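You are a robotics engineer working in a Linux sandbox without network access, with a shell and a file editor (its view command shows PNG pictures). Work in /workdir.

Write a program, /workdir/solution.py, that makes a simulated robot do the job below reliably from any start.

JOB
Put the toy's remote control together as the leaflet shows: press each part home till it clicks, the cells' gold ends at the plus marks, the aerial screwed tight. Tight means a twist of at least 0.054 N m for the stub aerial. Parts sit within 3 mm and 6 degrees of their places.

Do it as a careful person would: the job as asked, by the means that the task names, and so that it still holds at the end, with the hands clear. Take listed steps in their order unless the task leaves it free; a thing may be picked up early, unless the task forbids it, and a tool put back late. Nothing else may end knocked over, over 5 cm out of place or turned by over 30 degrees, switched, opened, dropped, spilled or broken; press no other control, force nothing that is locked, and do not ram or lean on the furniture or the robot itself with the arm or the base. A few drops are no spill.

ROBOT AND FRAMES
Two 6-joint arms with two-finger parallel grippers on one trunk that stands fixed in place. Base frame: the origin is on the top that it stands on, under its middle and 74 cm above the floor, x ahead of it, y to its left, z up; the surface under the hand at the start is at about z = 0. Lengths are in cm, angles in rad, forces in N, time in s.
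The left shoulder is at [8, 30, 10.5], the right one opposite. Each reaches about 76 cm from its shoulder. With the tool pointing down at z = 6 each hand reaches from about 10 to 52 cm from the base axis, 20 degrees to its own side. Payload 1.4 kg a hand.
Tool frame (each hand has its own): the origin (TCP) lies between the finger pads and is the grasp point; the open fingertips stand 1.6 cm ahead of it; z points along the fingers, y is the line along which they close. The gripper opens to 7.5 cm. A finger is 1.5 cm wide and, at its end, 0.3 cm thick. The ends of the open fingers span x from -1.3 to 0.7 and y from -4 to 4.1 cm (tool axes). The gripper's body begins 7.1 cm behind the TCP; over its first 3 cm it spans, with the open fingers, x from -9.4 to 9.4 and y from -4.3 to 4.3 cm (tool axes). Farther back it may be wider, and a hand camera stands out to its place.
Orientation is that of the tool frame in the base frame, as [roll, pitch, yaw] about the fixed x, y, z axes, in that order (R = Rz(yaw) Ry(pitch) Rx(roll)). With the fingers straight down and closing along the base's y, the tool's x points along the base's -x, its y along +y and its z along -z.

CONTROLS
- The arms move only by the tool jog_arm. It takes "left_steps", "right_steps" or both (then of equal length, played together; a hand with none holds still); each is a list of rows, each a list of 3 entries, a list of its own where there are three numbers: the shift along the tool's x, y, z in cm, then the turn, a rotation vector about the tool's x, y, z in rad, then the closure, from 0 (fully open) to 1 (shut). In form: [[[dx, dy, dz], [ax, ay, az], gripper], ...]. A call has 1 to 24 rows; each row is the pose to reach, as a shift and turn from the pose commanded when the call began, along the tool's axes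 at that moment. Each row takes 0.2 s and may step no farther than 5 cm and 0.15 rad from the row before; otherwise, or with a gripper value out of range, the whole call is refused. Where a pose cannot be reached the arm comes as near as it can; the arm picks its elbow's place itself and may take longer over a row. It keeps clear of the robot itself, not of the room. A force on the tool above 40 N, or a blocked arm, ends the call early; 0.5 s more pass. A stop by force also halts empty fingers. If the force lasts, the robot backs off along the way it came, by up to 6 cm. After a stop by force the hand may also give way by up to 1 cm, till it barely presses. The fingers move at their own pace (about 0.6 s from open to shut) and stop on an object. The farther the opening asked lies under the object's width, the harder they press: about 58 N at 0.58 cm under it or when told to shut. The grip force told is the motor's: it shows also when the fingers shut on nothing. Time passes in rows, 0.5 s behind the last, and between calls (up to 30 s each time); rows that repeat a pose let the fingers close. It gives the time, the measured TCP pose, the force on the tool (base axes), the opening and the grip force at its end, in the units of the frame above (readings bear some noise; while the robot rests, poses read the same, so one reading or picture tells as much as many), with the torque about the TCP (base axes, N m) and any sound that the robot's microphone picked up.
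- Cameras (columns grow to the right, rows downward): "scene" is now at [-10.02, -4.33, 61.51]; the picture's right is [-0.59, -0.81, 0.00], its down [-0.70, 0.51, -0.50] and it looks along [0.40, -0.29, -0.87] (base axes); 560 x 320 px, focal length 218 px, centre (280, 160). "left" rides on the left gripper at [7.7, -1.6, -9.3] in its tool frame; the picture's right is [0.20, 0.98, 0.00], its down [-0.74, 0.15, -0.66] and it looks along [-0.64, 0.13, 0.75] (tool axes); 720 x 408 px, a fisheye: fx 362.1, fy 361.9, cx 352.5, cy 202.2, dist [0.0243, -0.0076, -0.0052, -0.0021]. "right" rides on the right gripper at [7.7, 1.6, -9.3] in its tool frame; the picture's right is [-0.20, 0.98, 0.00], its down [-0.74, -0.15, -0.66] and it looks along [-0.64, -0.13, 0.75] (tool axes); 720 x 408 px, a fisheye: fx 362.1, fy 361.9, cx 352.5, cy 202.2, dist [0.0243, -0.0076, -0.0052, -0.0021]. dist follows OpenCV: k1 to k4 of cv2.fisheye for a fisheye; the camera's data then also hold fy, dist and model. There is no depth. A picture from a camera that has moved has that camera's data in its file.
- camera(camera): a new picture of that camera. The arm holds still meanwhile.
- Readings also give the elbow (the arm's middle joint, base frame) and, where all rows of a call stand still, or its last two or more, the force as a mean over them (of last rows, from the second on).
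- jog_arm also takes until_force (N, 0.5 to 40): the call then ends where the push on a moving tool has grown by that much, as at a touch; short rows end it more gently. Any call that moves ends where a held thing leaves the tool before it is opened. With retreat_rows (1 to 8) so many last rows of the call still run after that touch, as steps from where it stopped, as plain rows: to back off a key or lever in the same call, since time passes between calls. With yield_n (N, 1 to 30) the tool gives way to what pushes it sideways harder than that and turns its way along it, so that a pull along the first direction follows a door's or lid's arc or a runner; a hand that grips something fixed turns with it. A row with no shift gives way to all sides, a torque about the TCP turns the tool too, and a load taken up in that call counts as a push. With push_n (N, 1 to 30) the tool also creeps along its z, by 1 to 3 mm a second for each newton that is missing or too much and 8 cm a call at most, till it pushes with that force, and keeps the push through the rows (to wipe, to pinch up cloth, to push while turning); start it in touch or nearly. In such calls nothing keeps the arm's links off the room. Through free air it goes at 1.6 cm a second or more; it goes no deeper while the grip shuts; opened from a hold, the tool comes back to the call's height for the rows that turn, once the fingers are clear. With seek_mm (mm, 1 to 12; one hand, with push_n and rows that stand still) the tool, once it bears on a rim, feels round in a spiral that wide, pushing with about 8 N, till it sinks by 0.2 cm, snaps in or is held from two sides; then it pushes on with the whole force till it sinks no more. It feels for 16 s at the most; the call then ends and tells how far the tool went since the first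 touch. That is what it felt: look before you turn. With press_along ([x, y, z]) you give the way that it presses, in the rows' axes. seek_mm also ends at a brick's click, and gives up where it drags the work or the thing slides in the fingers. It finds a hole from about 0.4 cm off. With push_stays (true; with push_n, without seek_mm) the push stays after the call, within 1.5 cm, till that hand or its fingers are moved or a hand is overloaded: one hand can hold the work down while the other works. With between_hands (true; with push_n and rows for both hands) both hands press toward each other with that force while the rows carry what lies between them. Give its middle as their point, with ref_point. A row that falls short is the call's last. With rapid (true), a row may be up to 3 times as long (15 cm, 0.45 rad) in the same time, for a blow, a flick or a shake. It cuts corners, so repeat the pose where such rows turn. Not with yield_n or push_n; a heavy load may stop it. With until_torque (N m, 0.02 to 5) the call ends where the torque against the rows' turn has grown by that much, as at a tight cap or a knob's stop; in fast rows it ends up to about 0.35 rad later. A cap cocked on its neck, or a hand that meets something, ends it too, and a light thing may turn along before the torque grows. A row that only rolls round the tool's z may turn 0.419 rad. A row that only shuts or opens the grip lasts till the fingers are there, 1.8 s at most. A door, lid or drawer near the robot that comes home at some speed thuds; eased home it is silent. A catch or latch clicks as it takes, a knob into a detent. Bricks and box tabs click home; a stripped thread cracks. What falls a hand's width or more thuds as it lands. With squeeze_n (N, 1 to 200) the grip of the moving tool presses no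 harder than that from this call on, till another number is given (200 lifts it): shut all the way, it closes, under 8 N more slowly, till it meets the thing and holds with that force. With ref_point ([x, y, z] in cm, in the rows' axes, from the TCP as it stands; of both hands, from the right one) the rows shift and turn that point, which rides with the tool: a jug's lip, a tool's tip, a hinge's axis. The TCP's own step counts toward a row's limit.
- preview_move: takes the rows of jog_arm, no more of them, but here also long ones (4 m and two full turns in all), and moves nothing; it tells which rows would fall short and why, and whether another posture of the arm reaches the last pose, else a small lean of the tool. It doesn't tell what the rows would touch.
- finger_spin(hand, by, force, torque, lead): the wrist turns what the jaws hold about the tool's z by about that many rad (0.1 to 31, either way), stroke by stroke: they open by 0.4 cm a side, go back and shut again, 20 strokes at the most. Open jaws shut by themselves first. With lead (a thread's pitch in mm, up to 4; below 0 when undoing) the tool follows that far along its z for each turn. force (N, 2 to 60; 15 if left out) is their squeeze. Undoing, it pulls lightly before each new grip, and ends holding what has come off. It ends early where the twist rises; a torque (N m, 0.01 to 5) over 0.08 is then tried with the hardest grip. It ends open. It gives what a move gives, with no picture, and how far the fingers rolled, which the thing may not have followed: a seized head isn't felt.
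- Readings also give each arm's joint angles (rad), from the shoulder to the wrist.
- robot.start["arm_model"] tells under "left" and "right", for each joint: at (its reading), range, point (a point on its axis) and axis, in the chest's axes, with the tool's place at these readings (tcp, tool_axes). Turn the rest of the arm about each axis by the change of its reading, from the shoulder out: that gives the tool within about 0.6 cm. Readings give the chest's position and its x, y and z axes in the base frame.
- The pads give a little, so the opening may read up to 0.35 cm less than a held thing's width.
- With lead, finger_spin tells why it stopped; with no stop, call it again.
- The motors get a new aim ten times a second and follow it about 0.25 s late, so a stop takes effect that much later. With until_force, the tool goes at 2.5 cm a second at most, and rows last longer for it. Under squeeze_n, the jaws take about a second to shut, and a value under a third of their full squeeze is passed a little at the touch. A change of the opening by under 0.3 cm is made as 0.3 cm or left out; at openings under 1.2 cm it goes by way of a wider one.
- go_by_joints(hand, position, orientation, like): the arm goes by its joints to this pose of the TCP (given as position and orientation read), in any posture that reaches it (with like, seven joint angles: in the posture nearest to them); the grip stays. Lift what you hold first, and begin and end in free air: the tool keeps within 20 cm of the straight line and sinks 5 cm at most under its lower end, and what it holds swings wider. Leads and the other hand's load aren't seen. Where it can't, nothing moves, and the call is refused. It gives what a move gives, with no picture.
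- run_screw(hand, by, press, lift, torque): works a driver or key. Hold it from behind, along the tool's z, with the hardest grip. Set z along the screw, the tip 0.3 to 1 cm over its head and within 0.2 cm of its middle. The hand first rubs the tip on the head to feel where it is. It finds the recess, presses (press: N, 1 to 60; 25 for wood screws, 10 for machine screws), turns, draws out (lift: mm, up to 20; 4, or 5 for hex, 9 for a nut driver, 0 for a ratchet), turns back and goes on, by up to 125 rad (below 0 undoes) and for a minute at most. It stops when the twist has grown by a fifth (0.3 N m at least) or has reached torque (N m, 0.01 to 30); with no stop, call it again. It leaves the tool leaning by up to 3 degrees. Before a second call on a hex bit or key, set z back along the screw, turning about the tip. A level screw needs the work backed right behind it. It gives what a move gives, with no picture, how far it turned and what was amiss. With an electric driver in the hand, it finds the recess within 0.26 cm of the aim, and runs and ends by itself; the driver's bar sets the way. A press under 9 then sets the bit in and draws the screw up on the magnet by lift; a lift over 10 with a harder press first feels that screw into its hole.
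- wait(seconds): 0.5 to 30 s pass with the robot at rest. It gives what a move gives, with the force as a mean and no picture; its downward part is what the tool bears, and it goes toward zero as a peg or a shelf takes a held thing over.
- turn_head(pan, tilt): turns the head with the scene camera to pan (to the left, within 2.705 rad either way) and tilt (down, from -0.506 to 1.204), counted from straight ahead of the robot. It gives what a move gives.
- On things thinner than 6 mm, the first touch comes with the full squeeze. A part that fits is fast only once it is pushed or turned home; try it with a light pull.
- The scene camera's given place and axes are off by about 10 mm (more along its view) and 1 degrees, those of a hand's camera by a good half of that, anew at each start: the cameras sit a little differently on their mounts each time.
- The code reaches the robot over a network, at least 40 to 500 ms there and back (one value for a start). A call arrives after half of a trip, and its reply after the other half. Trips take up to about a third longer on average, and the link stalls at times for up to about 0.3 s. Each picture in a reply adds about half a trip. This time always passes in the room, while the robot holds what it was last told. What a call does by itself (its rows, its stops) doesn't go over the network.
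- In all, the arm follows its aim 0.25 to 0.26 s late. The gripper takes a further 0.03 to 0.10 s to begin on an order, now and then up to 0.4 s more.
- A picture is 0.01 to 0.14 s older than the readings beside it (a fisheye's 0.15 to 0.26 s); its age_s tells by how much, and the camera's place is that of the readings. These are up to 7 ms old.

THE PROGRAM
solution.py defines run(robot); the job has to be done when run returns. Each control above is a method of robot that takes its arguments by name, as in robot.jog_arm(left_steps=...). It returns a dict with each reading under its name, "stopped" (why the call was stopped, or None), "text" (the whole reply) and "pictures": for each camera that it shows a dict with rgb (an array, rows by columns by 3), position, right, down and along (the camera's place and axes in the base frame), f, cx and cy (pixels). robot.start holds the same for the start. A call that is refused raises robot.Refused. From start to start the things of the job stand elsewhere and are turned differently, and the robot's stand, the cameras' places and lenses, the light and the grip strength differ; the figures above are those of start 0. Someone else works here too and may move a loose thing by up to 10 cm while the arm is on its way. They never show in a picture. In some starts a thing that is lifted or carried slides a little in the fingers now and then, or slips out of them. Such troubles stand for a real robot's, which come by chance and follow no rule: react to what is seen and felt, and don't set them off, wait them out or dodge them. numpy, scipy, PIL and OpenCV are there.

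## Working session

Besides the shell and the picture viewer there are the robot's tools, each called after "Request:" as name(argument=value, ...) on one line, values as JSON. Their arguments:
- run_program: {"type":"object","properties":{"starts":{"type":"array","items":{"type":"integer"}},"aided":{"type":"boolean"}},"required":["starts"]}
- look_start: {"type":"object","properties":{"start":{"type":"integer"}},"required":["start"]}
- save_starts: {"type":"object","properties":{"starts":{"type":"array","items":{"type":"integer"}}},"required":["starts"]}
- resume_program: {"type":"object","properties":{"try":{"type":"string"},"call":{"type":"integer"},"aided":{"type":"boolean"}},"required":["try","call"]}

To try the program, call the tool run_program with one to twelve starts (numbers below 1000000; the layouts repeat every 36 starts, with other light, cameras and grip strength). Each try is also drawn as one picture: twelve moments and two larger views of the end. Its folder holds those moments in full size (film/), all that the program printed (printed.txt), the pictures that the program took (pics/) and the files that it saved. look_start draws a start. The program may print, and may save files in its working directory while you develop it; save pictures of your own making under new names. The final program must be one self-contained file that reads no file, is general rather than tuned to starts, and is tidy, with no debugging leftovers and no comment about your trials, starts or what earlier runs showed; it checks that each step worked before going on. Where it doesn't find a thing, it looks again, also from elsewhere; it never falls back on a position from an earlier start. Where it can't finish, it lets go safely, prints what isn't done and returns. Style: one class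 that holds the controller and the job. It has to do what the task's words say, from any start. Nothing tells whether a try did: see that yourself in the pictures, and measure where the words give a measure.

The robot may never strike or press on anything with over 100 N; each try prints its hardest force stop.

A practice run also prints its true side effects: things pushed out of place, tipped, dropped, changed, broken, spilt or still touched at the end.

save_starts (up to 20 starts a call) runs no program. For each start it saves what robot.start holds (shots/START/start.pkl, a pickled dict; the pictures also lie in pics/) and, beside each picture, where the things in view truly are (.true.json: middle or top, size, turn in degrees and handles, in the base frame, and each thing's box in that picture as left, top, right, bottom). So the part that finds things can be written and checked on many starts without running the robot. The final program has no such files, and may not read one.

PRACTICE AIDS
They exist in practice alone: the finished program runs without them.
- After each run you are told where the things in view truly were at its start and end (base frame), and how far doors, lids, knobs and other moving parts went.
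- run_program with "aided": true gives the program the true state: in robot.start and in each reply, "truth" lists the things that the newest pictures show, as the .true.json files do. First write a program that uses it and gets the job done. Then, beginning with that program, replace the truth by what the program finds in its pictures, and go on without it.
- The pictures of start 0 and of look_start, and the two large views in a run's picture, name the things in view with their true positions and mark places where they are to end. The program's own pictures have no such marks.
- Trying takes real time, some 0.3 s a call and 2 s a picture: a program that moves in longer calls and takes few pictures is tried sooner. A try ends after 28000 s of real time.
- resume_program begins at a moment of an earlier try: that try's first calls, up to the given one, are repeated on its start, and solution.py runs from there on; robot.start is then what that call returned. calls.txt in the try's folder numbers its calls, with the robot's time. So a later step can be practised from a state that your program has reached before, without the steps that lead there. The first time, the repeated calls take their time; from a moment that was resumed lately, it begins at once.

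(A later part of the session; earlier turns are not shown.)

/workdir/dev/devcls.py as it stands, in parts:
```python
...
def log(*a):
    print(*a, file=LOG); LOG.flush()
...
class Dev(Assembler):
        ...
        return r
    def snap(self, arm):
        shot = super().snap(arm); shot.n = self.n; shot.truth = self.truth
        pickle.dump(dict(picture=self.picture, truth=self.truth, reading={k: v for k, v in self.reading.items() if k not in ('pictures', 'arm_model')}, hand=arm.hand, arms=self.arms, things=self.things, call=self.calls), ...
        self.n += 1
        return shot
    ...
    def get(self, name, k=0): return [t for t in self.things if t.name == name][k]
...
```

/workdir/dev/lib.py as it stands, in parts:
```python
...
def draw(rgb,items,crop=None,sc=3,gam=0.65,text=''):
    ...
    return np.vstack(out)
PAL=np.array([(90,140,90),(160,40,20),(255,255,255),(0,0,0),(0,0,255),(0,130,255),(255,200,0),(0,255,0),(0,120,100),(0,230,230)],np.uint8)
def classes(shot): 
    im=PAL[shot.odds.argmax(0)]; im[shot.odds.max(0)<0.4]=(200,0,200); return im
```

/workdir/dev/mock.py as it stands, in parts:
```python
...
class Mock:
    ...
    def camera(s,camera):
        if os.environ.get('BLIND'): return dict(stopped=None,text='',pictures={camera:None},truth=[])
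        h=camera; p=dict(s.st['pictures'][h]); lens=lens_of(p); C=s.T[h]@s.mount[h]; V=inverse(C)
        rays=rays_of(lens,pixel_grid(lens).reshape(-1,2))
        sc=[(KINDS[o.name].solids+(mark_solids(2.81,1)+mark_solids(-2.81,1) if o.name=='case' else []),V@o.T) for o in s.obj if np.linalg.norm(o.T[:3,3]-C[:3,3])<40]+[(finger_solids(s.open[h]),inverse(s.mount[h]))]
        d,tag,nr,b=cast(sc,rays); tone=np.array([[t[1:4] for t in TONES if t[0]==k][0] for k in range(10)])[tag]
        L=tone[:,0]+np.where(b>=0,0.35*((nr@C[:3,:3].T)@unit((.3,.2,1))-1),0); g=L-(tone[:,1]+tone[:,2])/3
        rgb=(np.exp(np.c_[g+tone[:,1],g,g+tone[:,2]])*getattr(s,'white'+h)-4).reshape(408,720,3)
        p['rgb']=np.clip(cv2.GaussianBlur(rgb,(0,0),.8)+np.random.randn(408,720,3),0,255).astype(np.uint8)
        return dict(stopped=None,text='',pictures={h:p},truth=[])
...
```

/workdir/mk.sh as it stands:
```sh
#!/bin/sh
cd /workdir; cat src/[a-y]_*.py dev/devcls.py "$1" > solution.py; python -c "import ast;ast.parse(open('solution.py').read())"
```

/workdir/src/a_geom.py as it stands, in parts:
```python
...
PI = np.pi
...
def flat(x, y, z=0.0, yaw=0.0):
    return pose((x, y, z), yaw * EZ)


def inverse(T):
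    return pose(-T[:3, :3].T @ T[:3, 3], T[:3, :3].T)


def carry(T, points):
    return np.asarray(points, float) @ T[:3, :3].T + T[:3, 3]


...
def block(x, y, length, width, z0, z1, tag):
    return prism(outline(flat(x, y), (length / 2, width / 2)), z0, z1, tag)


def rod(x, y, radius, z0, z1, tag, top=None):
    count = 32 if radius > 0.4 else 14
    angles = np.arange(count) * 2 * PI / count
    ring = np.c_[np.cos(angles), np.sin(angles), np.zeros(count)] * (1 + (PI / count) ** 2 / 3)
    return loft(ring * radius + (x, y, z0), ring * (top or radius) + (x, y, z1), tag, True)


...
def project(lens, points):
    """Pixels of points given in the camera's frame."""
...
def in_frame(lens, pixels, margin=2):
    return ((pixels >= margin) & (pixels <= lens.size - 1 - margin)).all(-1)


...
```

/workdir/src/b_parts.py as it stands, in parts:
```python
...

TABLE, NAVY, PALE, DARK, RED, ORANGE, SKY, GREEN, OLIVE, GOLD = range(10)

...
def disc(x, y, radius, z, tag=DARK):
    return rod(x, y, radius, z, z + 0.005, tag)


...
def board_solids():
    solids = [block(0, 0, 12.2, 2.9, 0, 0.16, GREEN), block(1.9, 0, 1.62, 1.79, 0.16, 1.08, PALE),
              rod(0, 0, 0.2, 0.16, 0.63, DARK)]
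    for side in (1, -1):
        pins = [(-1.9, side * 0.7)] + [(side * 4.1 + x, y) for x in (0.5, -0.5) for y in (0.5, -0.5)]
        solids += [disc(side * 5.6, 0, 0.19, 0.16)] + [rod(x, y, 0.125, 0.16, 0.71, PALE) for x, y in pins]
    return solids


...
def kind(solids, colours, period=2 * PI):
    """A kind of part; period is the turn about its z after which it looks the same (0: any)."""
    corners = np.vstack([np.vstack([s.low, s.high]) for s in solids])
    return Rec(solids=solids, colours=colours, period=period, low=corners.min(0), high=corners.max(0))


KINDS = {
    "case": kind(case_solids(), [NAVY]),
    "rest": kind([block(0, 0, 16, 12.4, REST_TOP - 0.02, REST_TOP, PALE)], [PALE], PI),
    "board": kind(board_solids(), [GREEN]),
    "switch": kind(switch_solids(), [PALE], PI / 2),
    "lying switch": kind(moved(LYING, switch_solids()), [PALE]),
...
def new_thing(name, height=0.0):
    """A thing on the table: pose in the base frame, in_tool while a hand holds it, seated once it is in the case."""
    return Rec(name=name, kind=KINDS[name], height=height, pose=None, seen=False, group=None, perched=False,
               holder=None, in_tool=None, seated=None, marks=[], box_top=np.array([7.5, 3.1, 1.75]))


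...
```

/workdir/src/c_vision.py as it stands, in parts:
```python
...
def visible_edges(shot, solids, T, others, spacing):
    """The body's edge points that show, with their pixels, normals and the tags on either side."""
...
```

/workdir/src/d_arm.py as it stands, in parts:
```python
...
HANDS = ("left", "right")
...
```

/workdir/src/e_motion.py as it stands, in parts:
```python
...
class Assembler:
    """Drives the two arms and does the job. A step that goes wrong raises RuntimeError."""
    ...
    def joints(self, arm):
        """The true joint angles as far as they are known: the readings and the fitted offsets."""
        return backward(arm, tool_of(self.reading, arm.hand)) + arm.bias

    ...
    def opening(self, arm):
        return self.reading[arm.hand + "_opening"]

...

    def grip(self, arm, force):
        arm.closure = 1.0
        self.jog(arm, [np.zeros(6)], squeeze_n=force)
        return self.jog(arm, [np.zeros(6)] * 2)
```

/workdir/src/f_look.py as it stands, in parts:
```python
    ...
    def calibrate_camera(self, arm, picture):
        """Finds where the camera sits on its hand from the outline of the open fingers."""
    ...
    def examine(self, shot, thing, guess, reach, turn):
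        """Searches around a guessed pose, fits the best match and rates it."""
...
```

View /workdir/pics/m.png

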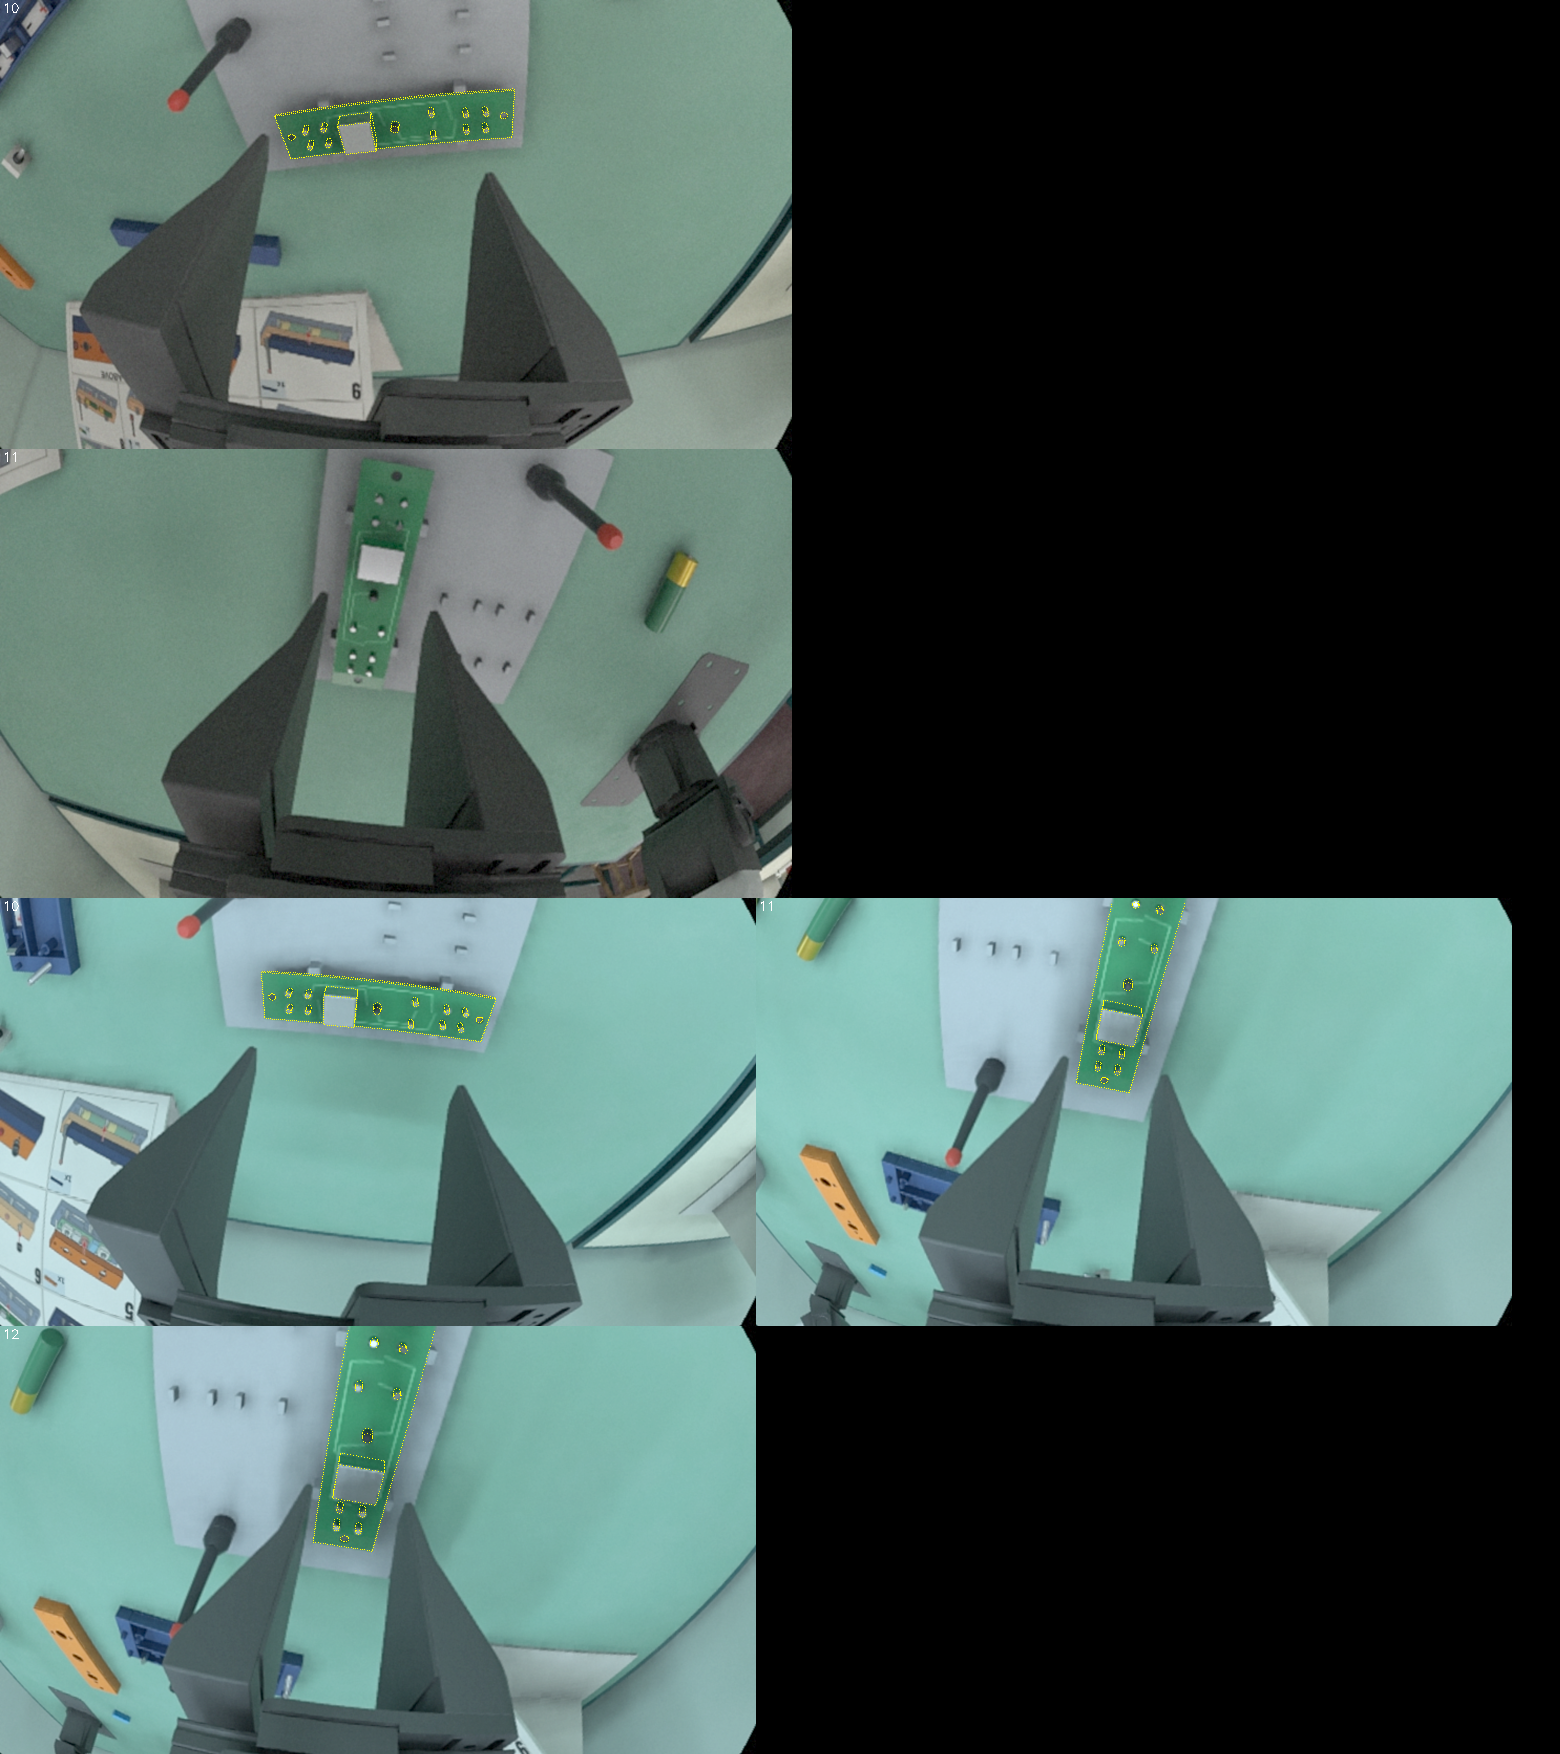

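```bash
cd /workdir && export OMP_NUM_THREADS=1 && cat > dev/replay.py <<'E'
exec(open('/workdir/dev/lib.py').read())
for _f in [''.join(open(f).read() for f in sorted(glob.glob('/workdir/src/[e-y]_*.py')))]: exec(compile(_f,'cls','exec'))
def fmt(T): return np.r_[T[:3, 3], np.degrees(Rotation.from_matrix(T[:3, :3]).as_euler('xyz'))].round(2).tolist()
def load(run,i):
    D=pickle.load(open(f'/workdir/runs/{run}/snap{i:03d}.pkl','rb'))
    a=Assembler.__new__(Assembler); a.arms=D['arms']; a.things=D['things']; a.reading=D['reading']; a.sightings=[]; a.groups=1000
    for t in a.things: t.kind=KINDS[t.name]
    a.case=[t for t in a.things if t.name=='case'][0]
    a.call=lambda *x,**k:dict(pictures={D['hand']:D['picture']})
    shot=a.snap(a.arms[D['hand']]); a.D=D
    a.get=lambda n,k=0:[t for t in a.things if t.name==n][k]
    return a,shot
E
cat > /tmp/t.py <<'E'
exec(open('/workdir/dev/replay.py').read())
a,shot=load('012_start21',11)
print([t for t in a.D['truth'] if 'board' in t['name']])
th=a.get('board'); print(fmt(th.pose))
r=a.examine(shot,th,th.pose,1.5,0.2); print(r.quality,r.score,r.count,fmt(shot.camera@r.pose))
cv2.imwrite('pics/m.png',np.hstack([draw(a.D['picture']['rgb'],[visible_edges(shot,th.kind.solids,r.pose,[],0.05).pixels],[250,0,500,260],2.5),cv2.resize(classes(shot)[:260,250:500],None,fx=2.5,fy=2.5,interpolation=0)]))
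a,shot=load('012_start25',12)
print([t for t in a.D['truth'] if 'board' in t['name']], a.D['reading'])
E
python /tmp/t.py; ls runs/012_start25/film
```

```text
[{'name': 'circuit board', 'centre': [32.7, 20.0, 2.0], 'size': [12.2, 2.9, 1.1], 'yaw': -90.0, 'tilt': 0, 'foot_top_z': [1.5, 2.6]}]
[32.87, 20.47, 1.14, -0.67, 0.2, -90.77]
0.4426229508196721 0.14283824786876745 274 [32.78, 20.4, 1.08, -0.3, 0.41, -90.29]
[{'name': 'circuit board', 'centre': [39.9, 28.1, 2.0], 'size': [12.2, 2.9, 1.1], 'yaw': -86.0, 'tilt': 0, 'foot_top_z': [1.5, 2.6]}] {'stopped': None, 'text': "t: 55.8\nleft_position: [40.29, 25.98, 5.37]\nleft_orientation: [3.121, 0.016, 1.586]\nleft_ft_force: [-1.3, -0.2, -0.1]\nleft_torque: [0.02, -0.02, 0.03]\nleft_opening: 3.36\nleft_gripper_force: 0.1\nleft_joint angles: [0.236, 0.321, 0.0, 1.735, 1.063, 1.562, -1.319]\nleft_elbow: [15.99, 27.63, 35.6]\nright_position: [27.06, -30.1, 20.06]\nright_orientation: [3.103, 0.723, 3.058]\nright_ft_force: [0.1, 0.2, 0.1]\nright_torque: [-0.01, -0.02, -0.02]\nright_opening: 7.49\nright_gripper_force: 0.1\nright_joint angles: [-0.005, -0.684, 0.0, 2.086, 1.018, 1.585, 0.059]\nright_elbow: [-8.7, -29.88, 31.01]\nleft joints allow a turn about the tool's z of: [0.698, -3.491]\nchest position: [0.01, -0.0, 10.49]\nchest axes: [[1.0, 0.0, 0.0], [0.0, 1.0, 0.0], [0.0, 0.0, 1.0]]\nhead pan, tilt: [-0.005, 0.944]", 't': 55.8, 'left_position': [40.29, 25.98, 5.37], 'left_orientation': [3.121, 0.016, 1.586], 'left_ft_force': [-1.3, -0.2, -0.1], 'left_torque': [0.02, -0.02, 0.03], 'left_opening': 3.36, 'left_gripper_force': 0.1, 'left_joint angles': [0.236, 0.321, 0.0, 1.735, 1.063, 1.562, -1.319], 'left_elbow': [15.99, 27.63, 35.6], 'right_position': [27.06, -30.1, 20.06], 'right_orientation': [3.103, 0.723, 3.058], 'right_ft_force':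 [0.1, 0.2, 0.1], 'right_torque': [-0.01, -0.02, -0.02], 'right_opening': 7.49, 'right_gripper_force': 0.1, 'right_joint angles': [-0.005, -0.684, 0.0, 2.086, 1.018, 1.585, 0.059], 'right_elbow': [-8.7, -29.88, 31.01], "left joints allow a turn about the tool's z of": [0.698, -3.491], 'chest position': [0.01, -0.0, 10.49], 'chest axes': [[1.0, 0.0, 0.0], [0.0, 1.0, 0.0], [0.0, 0.0, 1.0]], 'head pan, tilt': [-0.005, 0.944], 'truth': [{'name': 'remote control case', 'centre': [32.3, 6.2, 1.7], 'size': [15.0, 6.2, 3.4], 'yaw': -4.0, 'tilt': 0, 'foot_top_z': [0.0, 3.4]}, {'name': 'battery cell', 'centre': [16.2, 31.4, 0.7], 'size': [5.0, 1.4, 1.4], 'yaw': -97.0, 'tilt': 0, 'foot_top_z': [0.0, 1.4]}, {'name': 'battery cell', 'centre': [23.2, 28.0, 0.7], 'size': [5.0, 1.4, 1.4], 'yaw': -129.0, 'tilt': 0, 'foot_top_z': [0.0, 1.4]}, {'name': 'circuit board', 'centre': [39.9, 28.1, 2.0], 'size': [12.2, 2.9, 1.1], 'yaw': -86.0, 'tilt': 0, 'foot_top_z': [1.5, 2.6]}, {'name': 'lever switch', 'centre': [26.0, -36.6, 1.0], 'size': [2.0, 2.0, 2.7], 'yaw': 26.0, 'tilt': 90, 'foot_top_z': [0.0, 2.0]}, {'name': 'lever switch', 'centre': [45.4, -3.3, 1.0], 'size': [2.0, 2.0, 2.7], 'yaw': -114.0, 'tilt': 90, 'foot_top_z': [0.0, 2.0]}, {'name': 'radio module', 'centre': [16.6, -20.1, 0.5], 'size': [1.3, 2.6, 0.9], 'yaw': 58.0, 'tilt': 0, 'foot_top_z': [0.0, 0.9]}, {'name': 'face cover', 'centre': [17.8, -0.4, 0.7], 'size': [15.0, 3.8, 1.4], 'yaw': -85.0, 'tilt': 0, 'foot_top_z': [0.0, 1.4]}, {'name': 'lever knob', 'centre': [28.5, -1.9, 0.6], 'size': [1.5, 1.5, 1.2], 'yaw': -68.0, 'tilt': 0, 'foot_top_z': [0.0, 1.2]}, {'name': 'stub aerial', 'centre': [34.2, 21.0, 4.2], 'size': [1.4, 1.4, 7.2], 'yaw': -86.0, 'tilt': 0, 'foot_top_z': [0.6, 7.8]}, {'name': 'battery cover', 'centre': [39.4, -9.2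, 0.6], 'size': [15.0, 2.4, 1.2], 'yaw': -175.0, 'tilt': 0, 'foot_top_z': [0.0, 1.2]}, {'name': 'parts rest', 'centre': [36.8, 26.9, 0.8], 'size': [16.0, 12.4, 1.5], 'yaw': -86.0, 'tilt': 0, 'foot_top_z': [0.0, 1.5]}, {'name': 'remote control leaflet', 'centre': [60.9, -6.9, 13.3], 'size': [42.0, 19.3, 26.5], 'yaw': -89.0, 'tilt': 0, 'foot_top_z': [0.0, 26.5]}]}
00_0s.png
01_7s.png
02_13s.png
03_19s.png
04_26s.png
05_36s.png
06_36s.png
07_42s.png
08_48s.png
09_53s.png
10_59s.png
11_61s.png
```

View /workdir/pics/m.png

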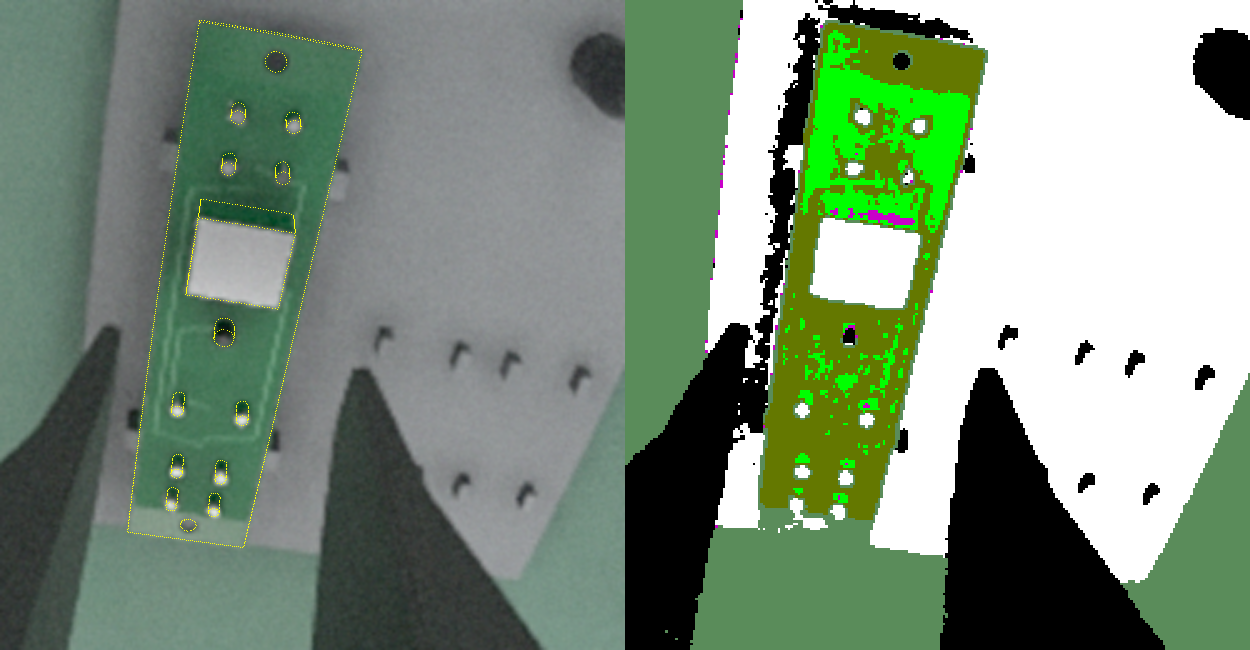

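View /workdir/runs/012_start25/film.png

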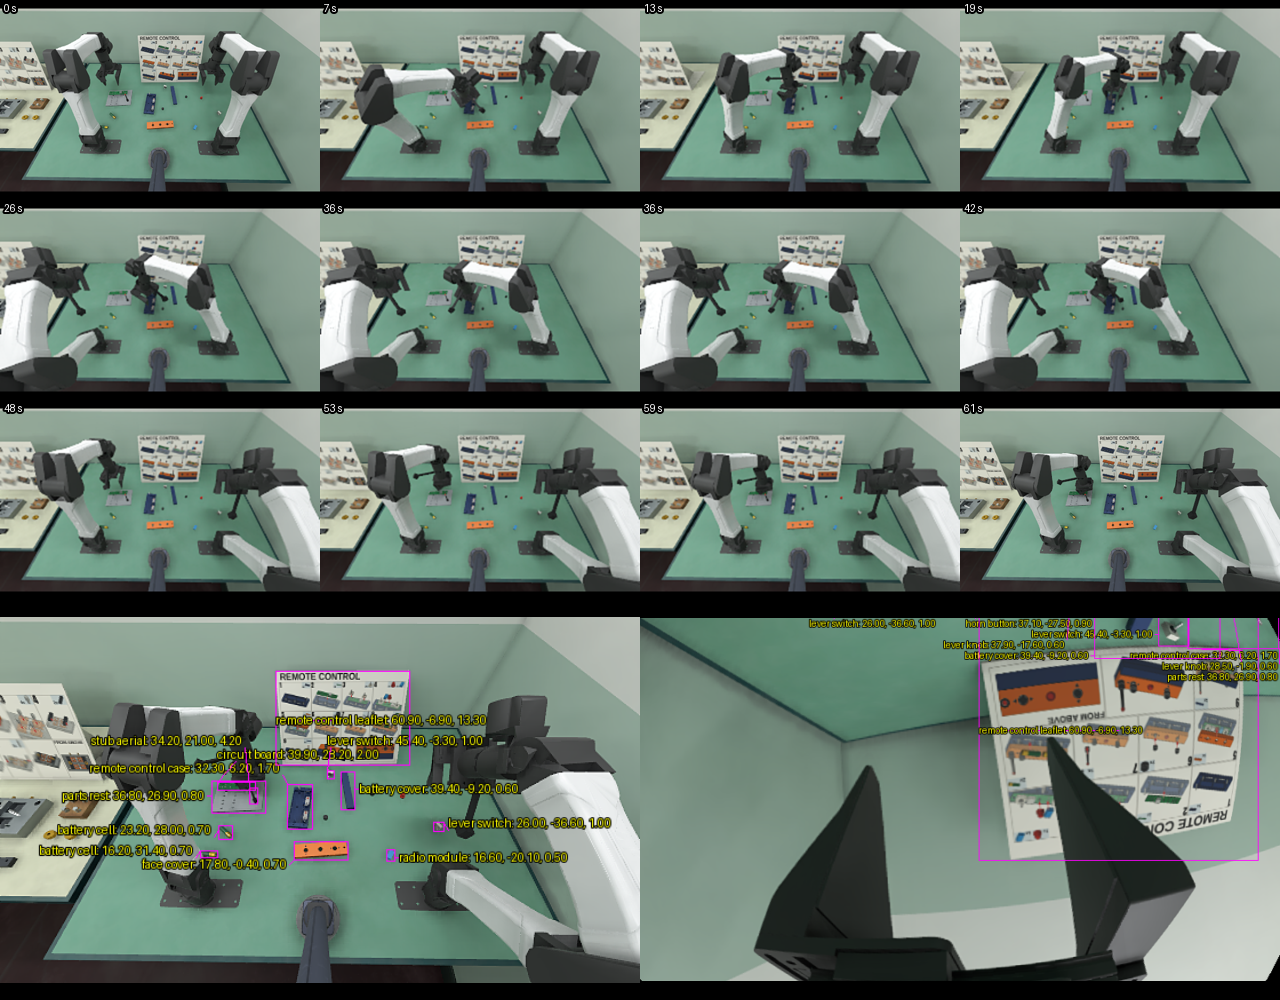

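```bash
cd /workdir && export OMP_NUM_THREADS=1 && python - <<'E'
import re
s=open('src/b_parts.py').read()
s=s.replace("GREEN, OLIVE, GOLD = range(10)","GREEN, GOLD = range(9)").replace("(OLIVE, ","(GREEN, ").replace("OLIVE","GREEN")
s=s.replace('''    solids = [block(0, 0, 12.2, 2.9, 0, 0.16, GREEN), block(1.9, 0, 1.62, 1.79, 0.16, 1.08, PALE),
              rod(0, 0, 0.2, 0.16, 0.63, DARK)]
    for side in (1, -1):
        pins = [(-1.9, side * 0.7)] + [(side * 4.1 + x, y) for x in (0.5, -0.5) for y in (0.5, -0.5)]
        solids += [disc(side * 5.6, 0, 0.19, 0.16)] + [rod(x, y, 0.125, 0.16, 0.71, PALE) for x, y in pins]
''','''    """The sides of the can and of the pins mirror the board, so only their tops show pale."""
    solids = [block(0, 0, 12.2, 2.9, 0, 0.16, GREEN), block(1.9, 0, 1.62, 1.79, 0.16, 1.07, GREEN),
              block(1.9, 0, 1.62, 1.79, 1.07, 1.08, PALE), rod(0, 0, 0.2, 0.16, 0.63, DARK)]
    for side in (1, -1):
        pins = [(-1.9, side * 0.7)] + [(side * 4.1 + x, y) for x in (0.5, -0.5) for y in (0.5, -0.5)]
        solids += [disc(side * 5.6, 0, 0.19, 0.16)] + [disc(x, y, 0.125, 0.7, PALE) for x, y in pins]
''')
open('src/b_parts.py','w').write(s)
s=open('dev/lib.py').read()
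s=s.replace("(0,255,0),(0,120,100),","(0,255,0),")
open('dev/lib.py','w').write(s)
s=open('dev/mock.py').read().replace("range(10)","range(9)"); open('dev/mock.py','w').write(s)
s=open('dev/devcls.py').read()
s=s.replace("    def snap(self, arm):","""    def grip(self, arm, force):
        r = super().grip(arm, force); log('   grip', f'c{self.calls}', self.opening(arm), r[arm.hand + '_gripper_force'], r[arm.hand + '_ft_force']); return r
    def snap(self, arm):""")
open('dev/devcls.py','w').write(s)
E
cat > /tmp/t.py <<'E'
exec(open('/workdir/dev/replay.py').read())
for run,i in (('012_start21',10),('012_start21',11),('012_start25',10),('012_start25',11),('012_start25',12)):
    a,shot=load(run,i)
    th=a.get('board')
    r=a.examine(shot,th,th.pose,1.5,0.2); print(r.quality,r.score,r.count,fmt(shot.camera@r.pose), np.sqrt(np.diag(np.linalg.inv(r.information))))
E
python /tmp/t.py; ./mk.sh dev/x1.py
```

```text
0.8849557522123894 0.792604523827652 495 [32.78, 20.48, 1.06, -0.19, 0.31, -90.66] [0.005 0.015 0.021 0.005 0.004 0.003]
0.8357664233576643 0.7607741319258989 484 [32.79, 20.39, 1.1, -0.12, 0.17, -90.31] [0.014 0.005 0.025 0.007 0.003 0.001]
0.8252631578947368 0.8074324981313474 489 [39.27, 28.61, 1.27, 0.24, 0.56, -86.45] [0.004 0.014 0.021 0.005 0.004 0.002]
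0.9204301075268817 0.7439863855364357 450 [39.39, 28.68, 1.25, -0.12, 0.06, -86.79] [0.019 0.005 0.037 0.007 0.004 0.001]
0.8621323529411765 0.6915333252437662 492 [39.38, 28.81, 1.38, -0.12, 0.02, -86.31] [0.014 0.004 0.025 0.006 0.003 0.001]
```

Request:
resume_program(try="012_start25", call=1, aided=true)

```text
start 25: the program ran to its end; ended at 3 s after 0 calls; force stops 0; side effects: none; picture: runs/013_start25/film.png
truly, at the start (base frame, cm): remote control case middle [32.3, 6.2, 1.7], turned -4.0 degrees; horn button middle [37.1, -27.5, 0.9], turned -15.0 degrees; battery cell middle [16.2, 31.4, 0.7], turned -97.0 degrees; battery cell middle [23.2, 28.0, 0.7], turned -129.0 degrees; circuit board middle [39.9, 28.1, 2.0], turned -86.0 degrees; lever switch middle [26.0, -36.6, 1.0], turned 26.0 degrees; lever switch middle [45.4, -3.3, 1.0], turned -114.0 degrees; radio module middle [16.6, -20.1, 0.5], turned 58.0 degrees; face cover middle [17.8, -0.4, 0.7], turned -85.0 degrees; lever knob middle [28.5, -1.9, 0.6], turned -68.0 degrees; lever knob middle [37.9, -17.6, 0.6], turned 11.0 degrees; stub aerial middle [34.2, 21.0, 4.2], turned -86.0 degrees; battery cover middle [39.4, -9.2, 0.6], turned -175.0 degrees; parts rest middle [36.8, 26.9, 0.8], turned -86.0 degrees; remote control leaflet middle [60.9, -6.9, 13.3], turned -89.0 degrees
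truly, at the end (base frame, cm): remote control case middle [32.3, 6.2, 1.7], turned -4.0 degrees; horn button middle [37.1, -27.5, 0.9], turned -15.0 degrees; battery cell middle [16.2, 31.4, 0.7], turned -97.0 degrees; battery cell middle [23.2, 28.0, 0.7], turned -129.0 degrees; circuit board middle [39.9, 28.1, 2.0], turned -86.0 degrees; lever switch middle [26.0, -36.6, 1.0], turned 26.0 degrees; lever switch middle [45.4, -3.3, 1.0], turned -114.0 degrees; radio module middle [16.6, -20.1, 0.5], turned 58.0 degrees; face cover middle [17.8, -0.4, 0.7], turned -85.0 degrees; lever knob middle [28.5, -1.9, 0.6], turned -68.0 degrees; lever knob middle [37.9, -17.6, 0.6], turned 11.0 degrees; stub aerial middle [34.2, 21.0, 4.2], turned -86.0 degrees; battery cover middle [39.4, -9.2, 0.6], turned -175.0 degrees; parts rest middle [36.8, 26.9, 0.8], turned -86.0 degrees; remote control leaflet middle [60.9, -6.9, 13.3], turned -89.0 degrees
```

```bash
cd /workdir && cat dev/col0.py dev/fkerr.py; ls runs/008_start21 | head -8; ls runs/008_start*/*.pkl | wc -l; cat dev/m_all.py | head -40
```

```text
exec(open("/workdir/dev/m_all.py").read().rsplit("if __name__",1)[0])
NAMES='TABLE,NAVY,STEEL,LABEL,RED,BLACK,GREEN,GOLD,ORANGE,SKY,WHITE,GREY,FINGER,HOLE,CELLG'.split(',')
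def table_col(rgb):
    a=rgb[::4,::4].reshape(-1,3).astype(float)+1; l=np.log(a); u=l[:,1]-l[:,0]; v=l[:,1]-l[:,2]
    k=(a[:,1]>40)&(u+v>0.35)&(u>0.2)&(u<1.0)&(v>-0.05)&(v<0.6)
    return np.median(a[k],0),k.mean()
out=[]
for name in MOD:
    if 'rest' in name: continue
    par=pickle.load(open(f'dev/par_{name}.pkl','rb')) if 'case' not in name else PC
    M=MOD[name][0](par)
    for r in pickle.load(open(f'dev/fit_{name}.pkl','rb')):
        if r['q']<0.6: continue
        D=pickle.load(open(r['f'],'rb')); p=D['r']['pictures'][r['h']]; lens=lens_of(p); tc,_=table_col(p['rgb'])
        uv=project(lens,carry(r['T'],np.vstack([np.vstack([s.low,s.high]) for s in M]))); a=np.clip(uv.min(0)-3,0,[719,407]).astype(int); b=np.clip(uv.max(0)+3,0,[719,407]).astype(int)
        g=np.stack(np.meshgrid(np.arange(a[0],b[0]),np.arange(a[1],b[1])),-1)
        fg=(fing(7.5),inverse(camera_of(p))@tool_of(D['prev'],r['h']))
        d,tg,nr,bd=cast([(M,r['T']),fg],rays_of(lens,g.reshape(-1,2))); tg=tg.reshape(g.shape[:2]); up=((nr@camera_of(p)[:3,:3].T)[:,2]>0.6).reshape(tg.shape)
        fm=cv2.dilate((tg==FINGER).astype(np.uint8),np.ones((41,41)))>0
        for t in np.unique(tg):
          for U in (1,0):
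            if t in(TABLE,FINGER): continue
            m=(cv2.erode(((tg==t)&(up==U)).astype(np.uint8),np.ones((3,3)))>0)&~fm
            if m.sum()>8: out.append((name,NAMES[t],U,r['f'].split('/')[3]+r['h'],np.median(p['rgb'][a[1]:b[1],a[0]:b[0]][m],0),tc))
pickle.dump(out,open('dev/col0.pkl','wb'))
for key in sorted({o[3] for o in out}):
    t=np.array([o[5] for o in out if o[3]==key]); print(key,t.mean(0).round(),t.std(0).round())
np.set_printoptions(suppress=True,linewidth=200)
for key in sorted({o[:3] for o in out}):
    c=np.array([np.log((o[4]+4)/(o[5]+4)) for o in out if o[:3]==key]); f=np.c_[c.mean(1),c[:,0]-c[:,1],c[:,2]-c[:,1]]
    print(key,len(c),np.median(f,0).round(2),f.std(0).round(2),np.median([o[4] for o in out if o[:3]==key],0))
exec(open("/workdir/dev/m_all.py").read().rsplit("if __name__",1)[0])
sys.path.insert(0,'/workdir/dev'); from kin import Arm
A=[]
for n,qm in (('remote-control-case',.82),('face-cover',.72),('battery-cover',.92),('circuit-board',.7)):
    for r in pickle.load(open(f'dev/fit_{n}.pkl','rb')):
        if r['q']<qm: continue
        D=pickle.load(open(r['f'],'rb')); h=r['h']; p=D['r']['pictures'][h]; tool=tool_of(D['prev'],h)
        if 'board' in n: r['true']=r['true']@pose((0,0,0.0))
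        r.update(n=n,s=int(r['f'].split('start')[1].split('/')[0]),tool=tool,mount=inverse(tool)@camera_of(p),q6=np.array(D['prev'][h+'_joint angles'])[Arm.IDX],cam=camera_of(p)); A.append(r)
pickle.dump(A,open('dev/fkdata.pkl','wb'))
print(len(A))
SG={'remote-control-case':[.02,.02,.03,.003,.003,.002],'face-cover':[.03,.03,.04,.008,.005,.002],'battery-cover':[.04,.04,.05,.02,.005,.002],'circuit-board':[.03,.03,.05,.008,.005,.002]}
for s in (3,6,21,25,32,35):
  st=pickle.load(open(f'shots/{s}/start.pkl','rb'))
  for h in ('right','left'):
    G=[r for r in A if r['s']==s and r['h']==h]
    if len(G)<7: continue
    arm=Arm(st['arm_model'][h],np.array([0,0,10.5])); names=sorted({r['n'] for r in G})
    def true_tool(r,dq):
        a=pose(*arm.fk(r['q6'])); b=pose(*arm.fk(r['q6']+dq)); return b@inverse(a)@r['tool']
    def res(x,raw=False):
        o=[]
        for r in G:
            k=names.index(r['n']); cam=nudge(true_tool(r,x[:6])@r['mount'],x[6:12])
            e=offset(r['true']@flat(*x[12+3*k:14+3*k],0,x[14+3*k]),cam@r['T']); o.append(e if raw else e/np.hypot(SG[r['n']],[.05,.05,.05,.003,.003,.003]))
        if raw: return np.array(o)
        return np.concatenate(o+[x[:6]/.04,x[6:12]/[.5,.5,.8,.012,.012,.012],x[12:]/np.tile([.03,.03,.005],len(names))])
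    z=least_squares(res,np.zeros(12+3*len(names)),loss='soft_l1'); e=res(z.x,True)
    print(s,h,len(G),'dq',np.degrees(z.x[:6]).round(1),'mount',z.x[6:9].round(2),np.degrees(z.x[9:12]).round(1),'rms',e[:,:3].std(0).round(2),np.degrees(e[:,3:].std(0)).round(2))
calls.txt
film
film.png
pics
printed.txt
snap000_right_g.pkl
snap001_left_g.pkl
snap002_right_g.pkl
283
exec(open('/workdir/dev/m_case.py').read().split("if __name__")[0])
PC=pickle.load(open('/workdir/dev/case.pkl','rb'))[0]
def face(q):
    q=Rec(**q); H=q.H
    S=[block(0,0,15,q.W,0,H,ORANGE),rod(q.sx,0,q.sr,H,H+.005,HOLE),rod(0,0,q.br,H,H+.005,HOLE)]+[rod(g*q.lx,0,q.lr,H,H+.005,HOLE) for g in(1,-1)]
    for g in (1,-1):
        S+=[prism([(q.lx+g*q.a1,0),(q.lx+g*q.a0,q.aw),(q.lx+g*q.a0,-q.aw)],H,H+.005,BLACK),prism([(-q.lx,g*q.a1),(-q.lx+q.aw,g*q.a0),(-q.lx-q.aw,g*q.a0)],H,H+.005,BLACK)]
    return S
def lid(q): return [block(0,0,15,q['W'],0,q['H'],NAVY)]
def board(q):
    q=Rec(**q); t=q.t
    S=[block(0,0,12.2,q.W,0,t,GREEN),block(q.cx,0,q.cl,q.cw,t,q.cH,WHITE),rod(0,0,q.br,t,q.bH,BLACK)]
    for g in (1,-1):
        S+=[rod(g*q.hx,0,q.hr,t,t+.005,HOLE),rod(q.mx,g*q.my,q.pr,t,q.pH,STEEL)]+[rod(g*q.lx+i*q.px,j*q.py,q.pr,t,q.pH,STEEL) for i in(1,-1) for j in (1,-1)]
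    return S
def rest(q):
    q=Rec(**q)
    return [block(0,0,16,q.W,0,q.H,GREY)]
def switch(q):
    q=Rec(**q)
    return [block(0,0,2,q.W,0,q.H,WHITE),rod(0,0,q.br,q.H,q.bH,BLACK,q.bt),rod(0,0,q.lr,q.bH,q.lH,STEEL)]+[rod(i*q.px,j*q.py,q.hr,-.005,0,HOLE) for i in(1,-1) for j in (1,-1)]
def button(q):
    q=Rec(**q); return [rod(0,0,q.R,0,q.h,RED),rod(0,0,q.r,q.h,q.h2,RED),rod(0,0,q.r,q.h2,1.8,RED,q.rt)]
def module(q): return [block(0,0,q['L'],2.6,0,q['H'],SKY)]
def knob(q):
    q=Rec(**q); return [rod(0,0,0.75,0,q.h,BLACK),rod(0,0,0.75,q.h,q.H,BLACK,q.rt)]
def cell(q):
    q=Rec(**q); return [rod(0,0,q.r,-2.5,q.g,CELLG),rod(0,0,q.r,q.g,q.e,GOLD),rod(0,0,q.n,q.e,2.5,STEEL)]
def aerial(q):
    q=Rec(**q); return [rod(0,0,q.R,0,q.h,BLACK),rod(0,0,q.R,q.h,q.h2,BLACK,q.r),rod(0,0,q.r,q.h2,q.h3,BLACK,q.r2),rod(0,0,q.b*.7,7.2-2*q.b,7.2-1.5*q.b,RED,q.b),rod(0,0,q.b,7.2-1.5*q.b,7.2-.5*q.b,RED),rod(0,0,q.b,7.2-.5*q.b,7.2,RED,q.b*.5)]
def fing(g):
    out=[]
    for s in (1,-1):
        rings=[(1.7,-.7,.35,0,.25),(-1.5,-1.8,.8,0,.9),(-7,-5,1.4,0,2.6)]
        R=[[(x0,s*(g/2+y0),z),(x1,s*(g/2+y0),z),(x1,s*(g/2+y1),z),(x0,s*(g/2+y1),z)] for z,x0,x1,y0,y1 in rings]
        out+=[loft(a,b,FINGER) for a,b in zip(R,R[1:])]
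    return out
MOD={'remote-control-case':(case,PC),'face-cover':(face,dict(W=3.8,H=1.4,sx=6.88,sr=.28,br=.65,lx=4.2,lr=.65,a0=1.0,a1=1.5,aw=.28)),'battery-cover':(lid,dict(W=2.4,H=1.2)),
'parts-rest':(rest,dict(W=12.4,H=0.6)),
'circuit-board':(board,dict(W=2.9,t=.16,cx=1.9,cl=1.5,cw=2.0,cH=1.1,br=.2,bH=.7,hx=5.62,hr=.22,mx=-2.0,my=.7,pr=.15,pH=.65,lx=4.2,px=.55,py=.55)),
```

```bash
cd /workdir && export OMP_NUM_THREADS=1 && cat > dev/data1.py <<'E'
exec(open('/workdir/dev/replay.py').read())
TN = {'remote control case': 'case', 'circuit board': 'board', 'lever switch': 'lying switch', 'horn button': 'button', 'radio module': 'module',
      'face cover': 'face cover', 'lever knob': 'knob', 'stub aerial': 'aerial', 'battery cell': 'cell', 'battery cover': 'battery cover'}
out=[]
for s in map(int,sys.argv[2:]):
    st=pickle.load(open(f'shots/{s}/start.pkl','rb')); a=Assembler(Rec(start=st))
    for h in HANDS: a.calibrate_camera(a.arms[h],st['pictures'][h])
    for f in sorted(glob.glob(f'runs/008_start{s}/snap*.pkl')):
        D=pickle.load(open(f,'rb')); h=f.split('_')[-2]
        if h not in HANDS or h not in D['r']['pictures']: continue
        a.reading=D['prev']; a.call=lambda *x,**k:D['r']; arm=a.arms[h]
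        if np.isnan(a.joints(arm)).any(): continue
        shot=a.snap(arm)
        for t in D['r']['truth']:
            n=TN.get(t['name'])
            if n is None or (t['tilt']>3 and n!='lying switch'): continue
            th=new_thing(n,{'board':1.5,'aerial':.6,'cell':t['foot_top_z'][0]+.71}.get(n,0.)); true=th.pose=flat(*t['centre'][:2],th.height,np.radians(t['yaw']))
            p=carry(inverse(shot.camera),true[:3,3]); uv=project(shot.lens,p)
            if np.linalg.norm(p)>30 or not in_frame(shot.lens,uv,20) or uv[1]>300: continue
            th.seen=n not in('lying switch','cell')
            r=a.examine(shot,th,true,2.5,0.1 if th.seen else PI)
            out.append(Rec(s=s,h=h,f=f,n=n,true=true,joints=shot.joints,T=r.pose,mount=arm.mount,q=r.quality,score=r.score,count=r.count,info=r.information,arm=arm,uv=uv))
    print(s,len(out),flush=True)
pickle.dump(out,open(sys.argv[1],'wb'))
E
(python dev/data1.py dev/d1a.pkl 3 6 21 & python dev/data1.py dev/d1b.pkl 25 32 35; wait) 2>&1 | tail -8
```

```text
25 156
3 159
32 265
6 276
21 416
35 419
```

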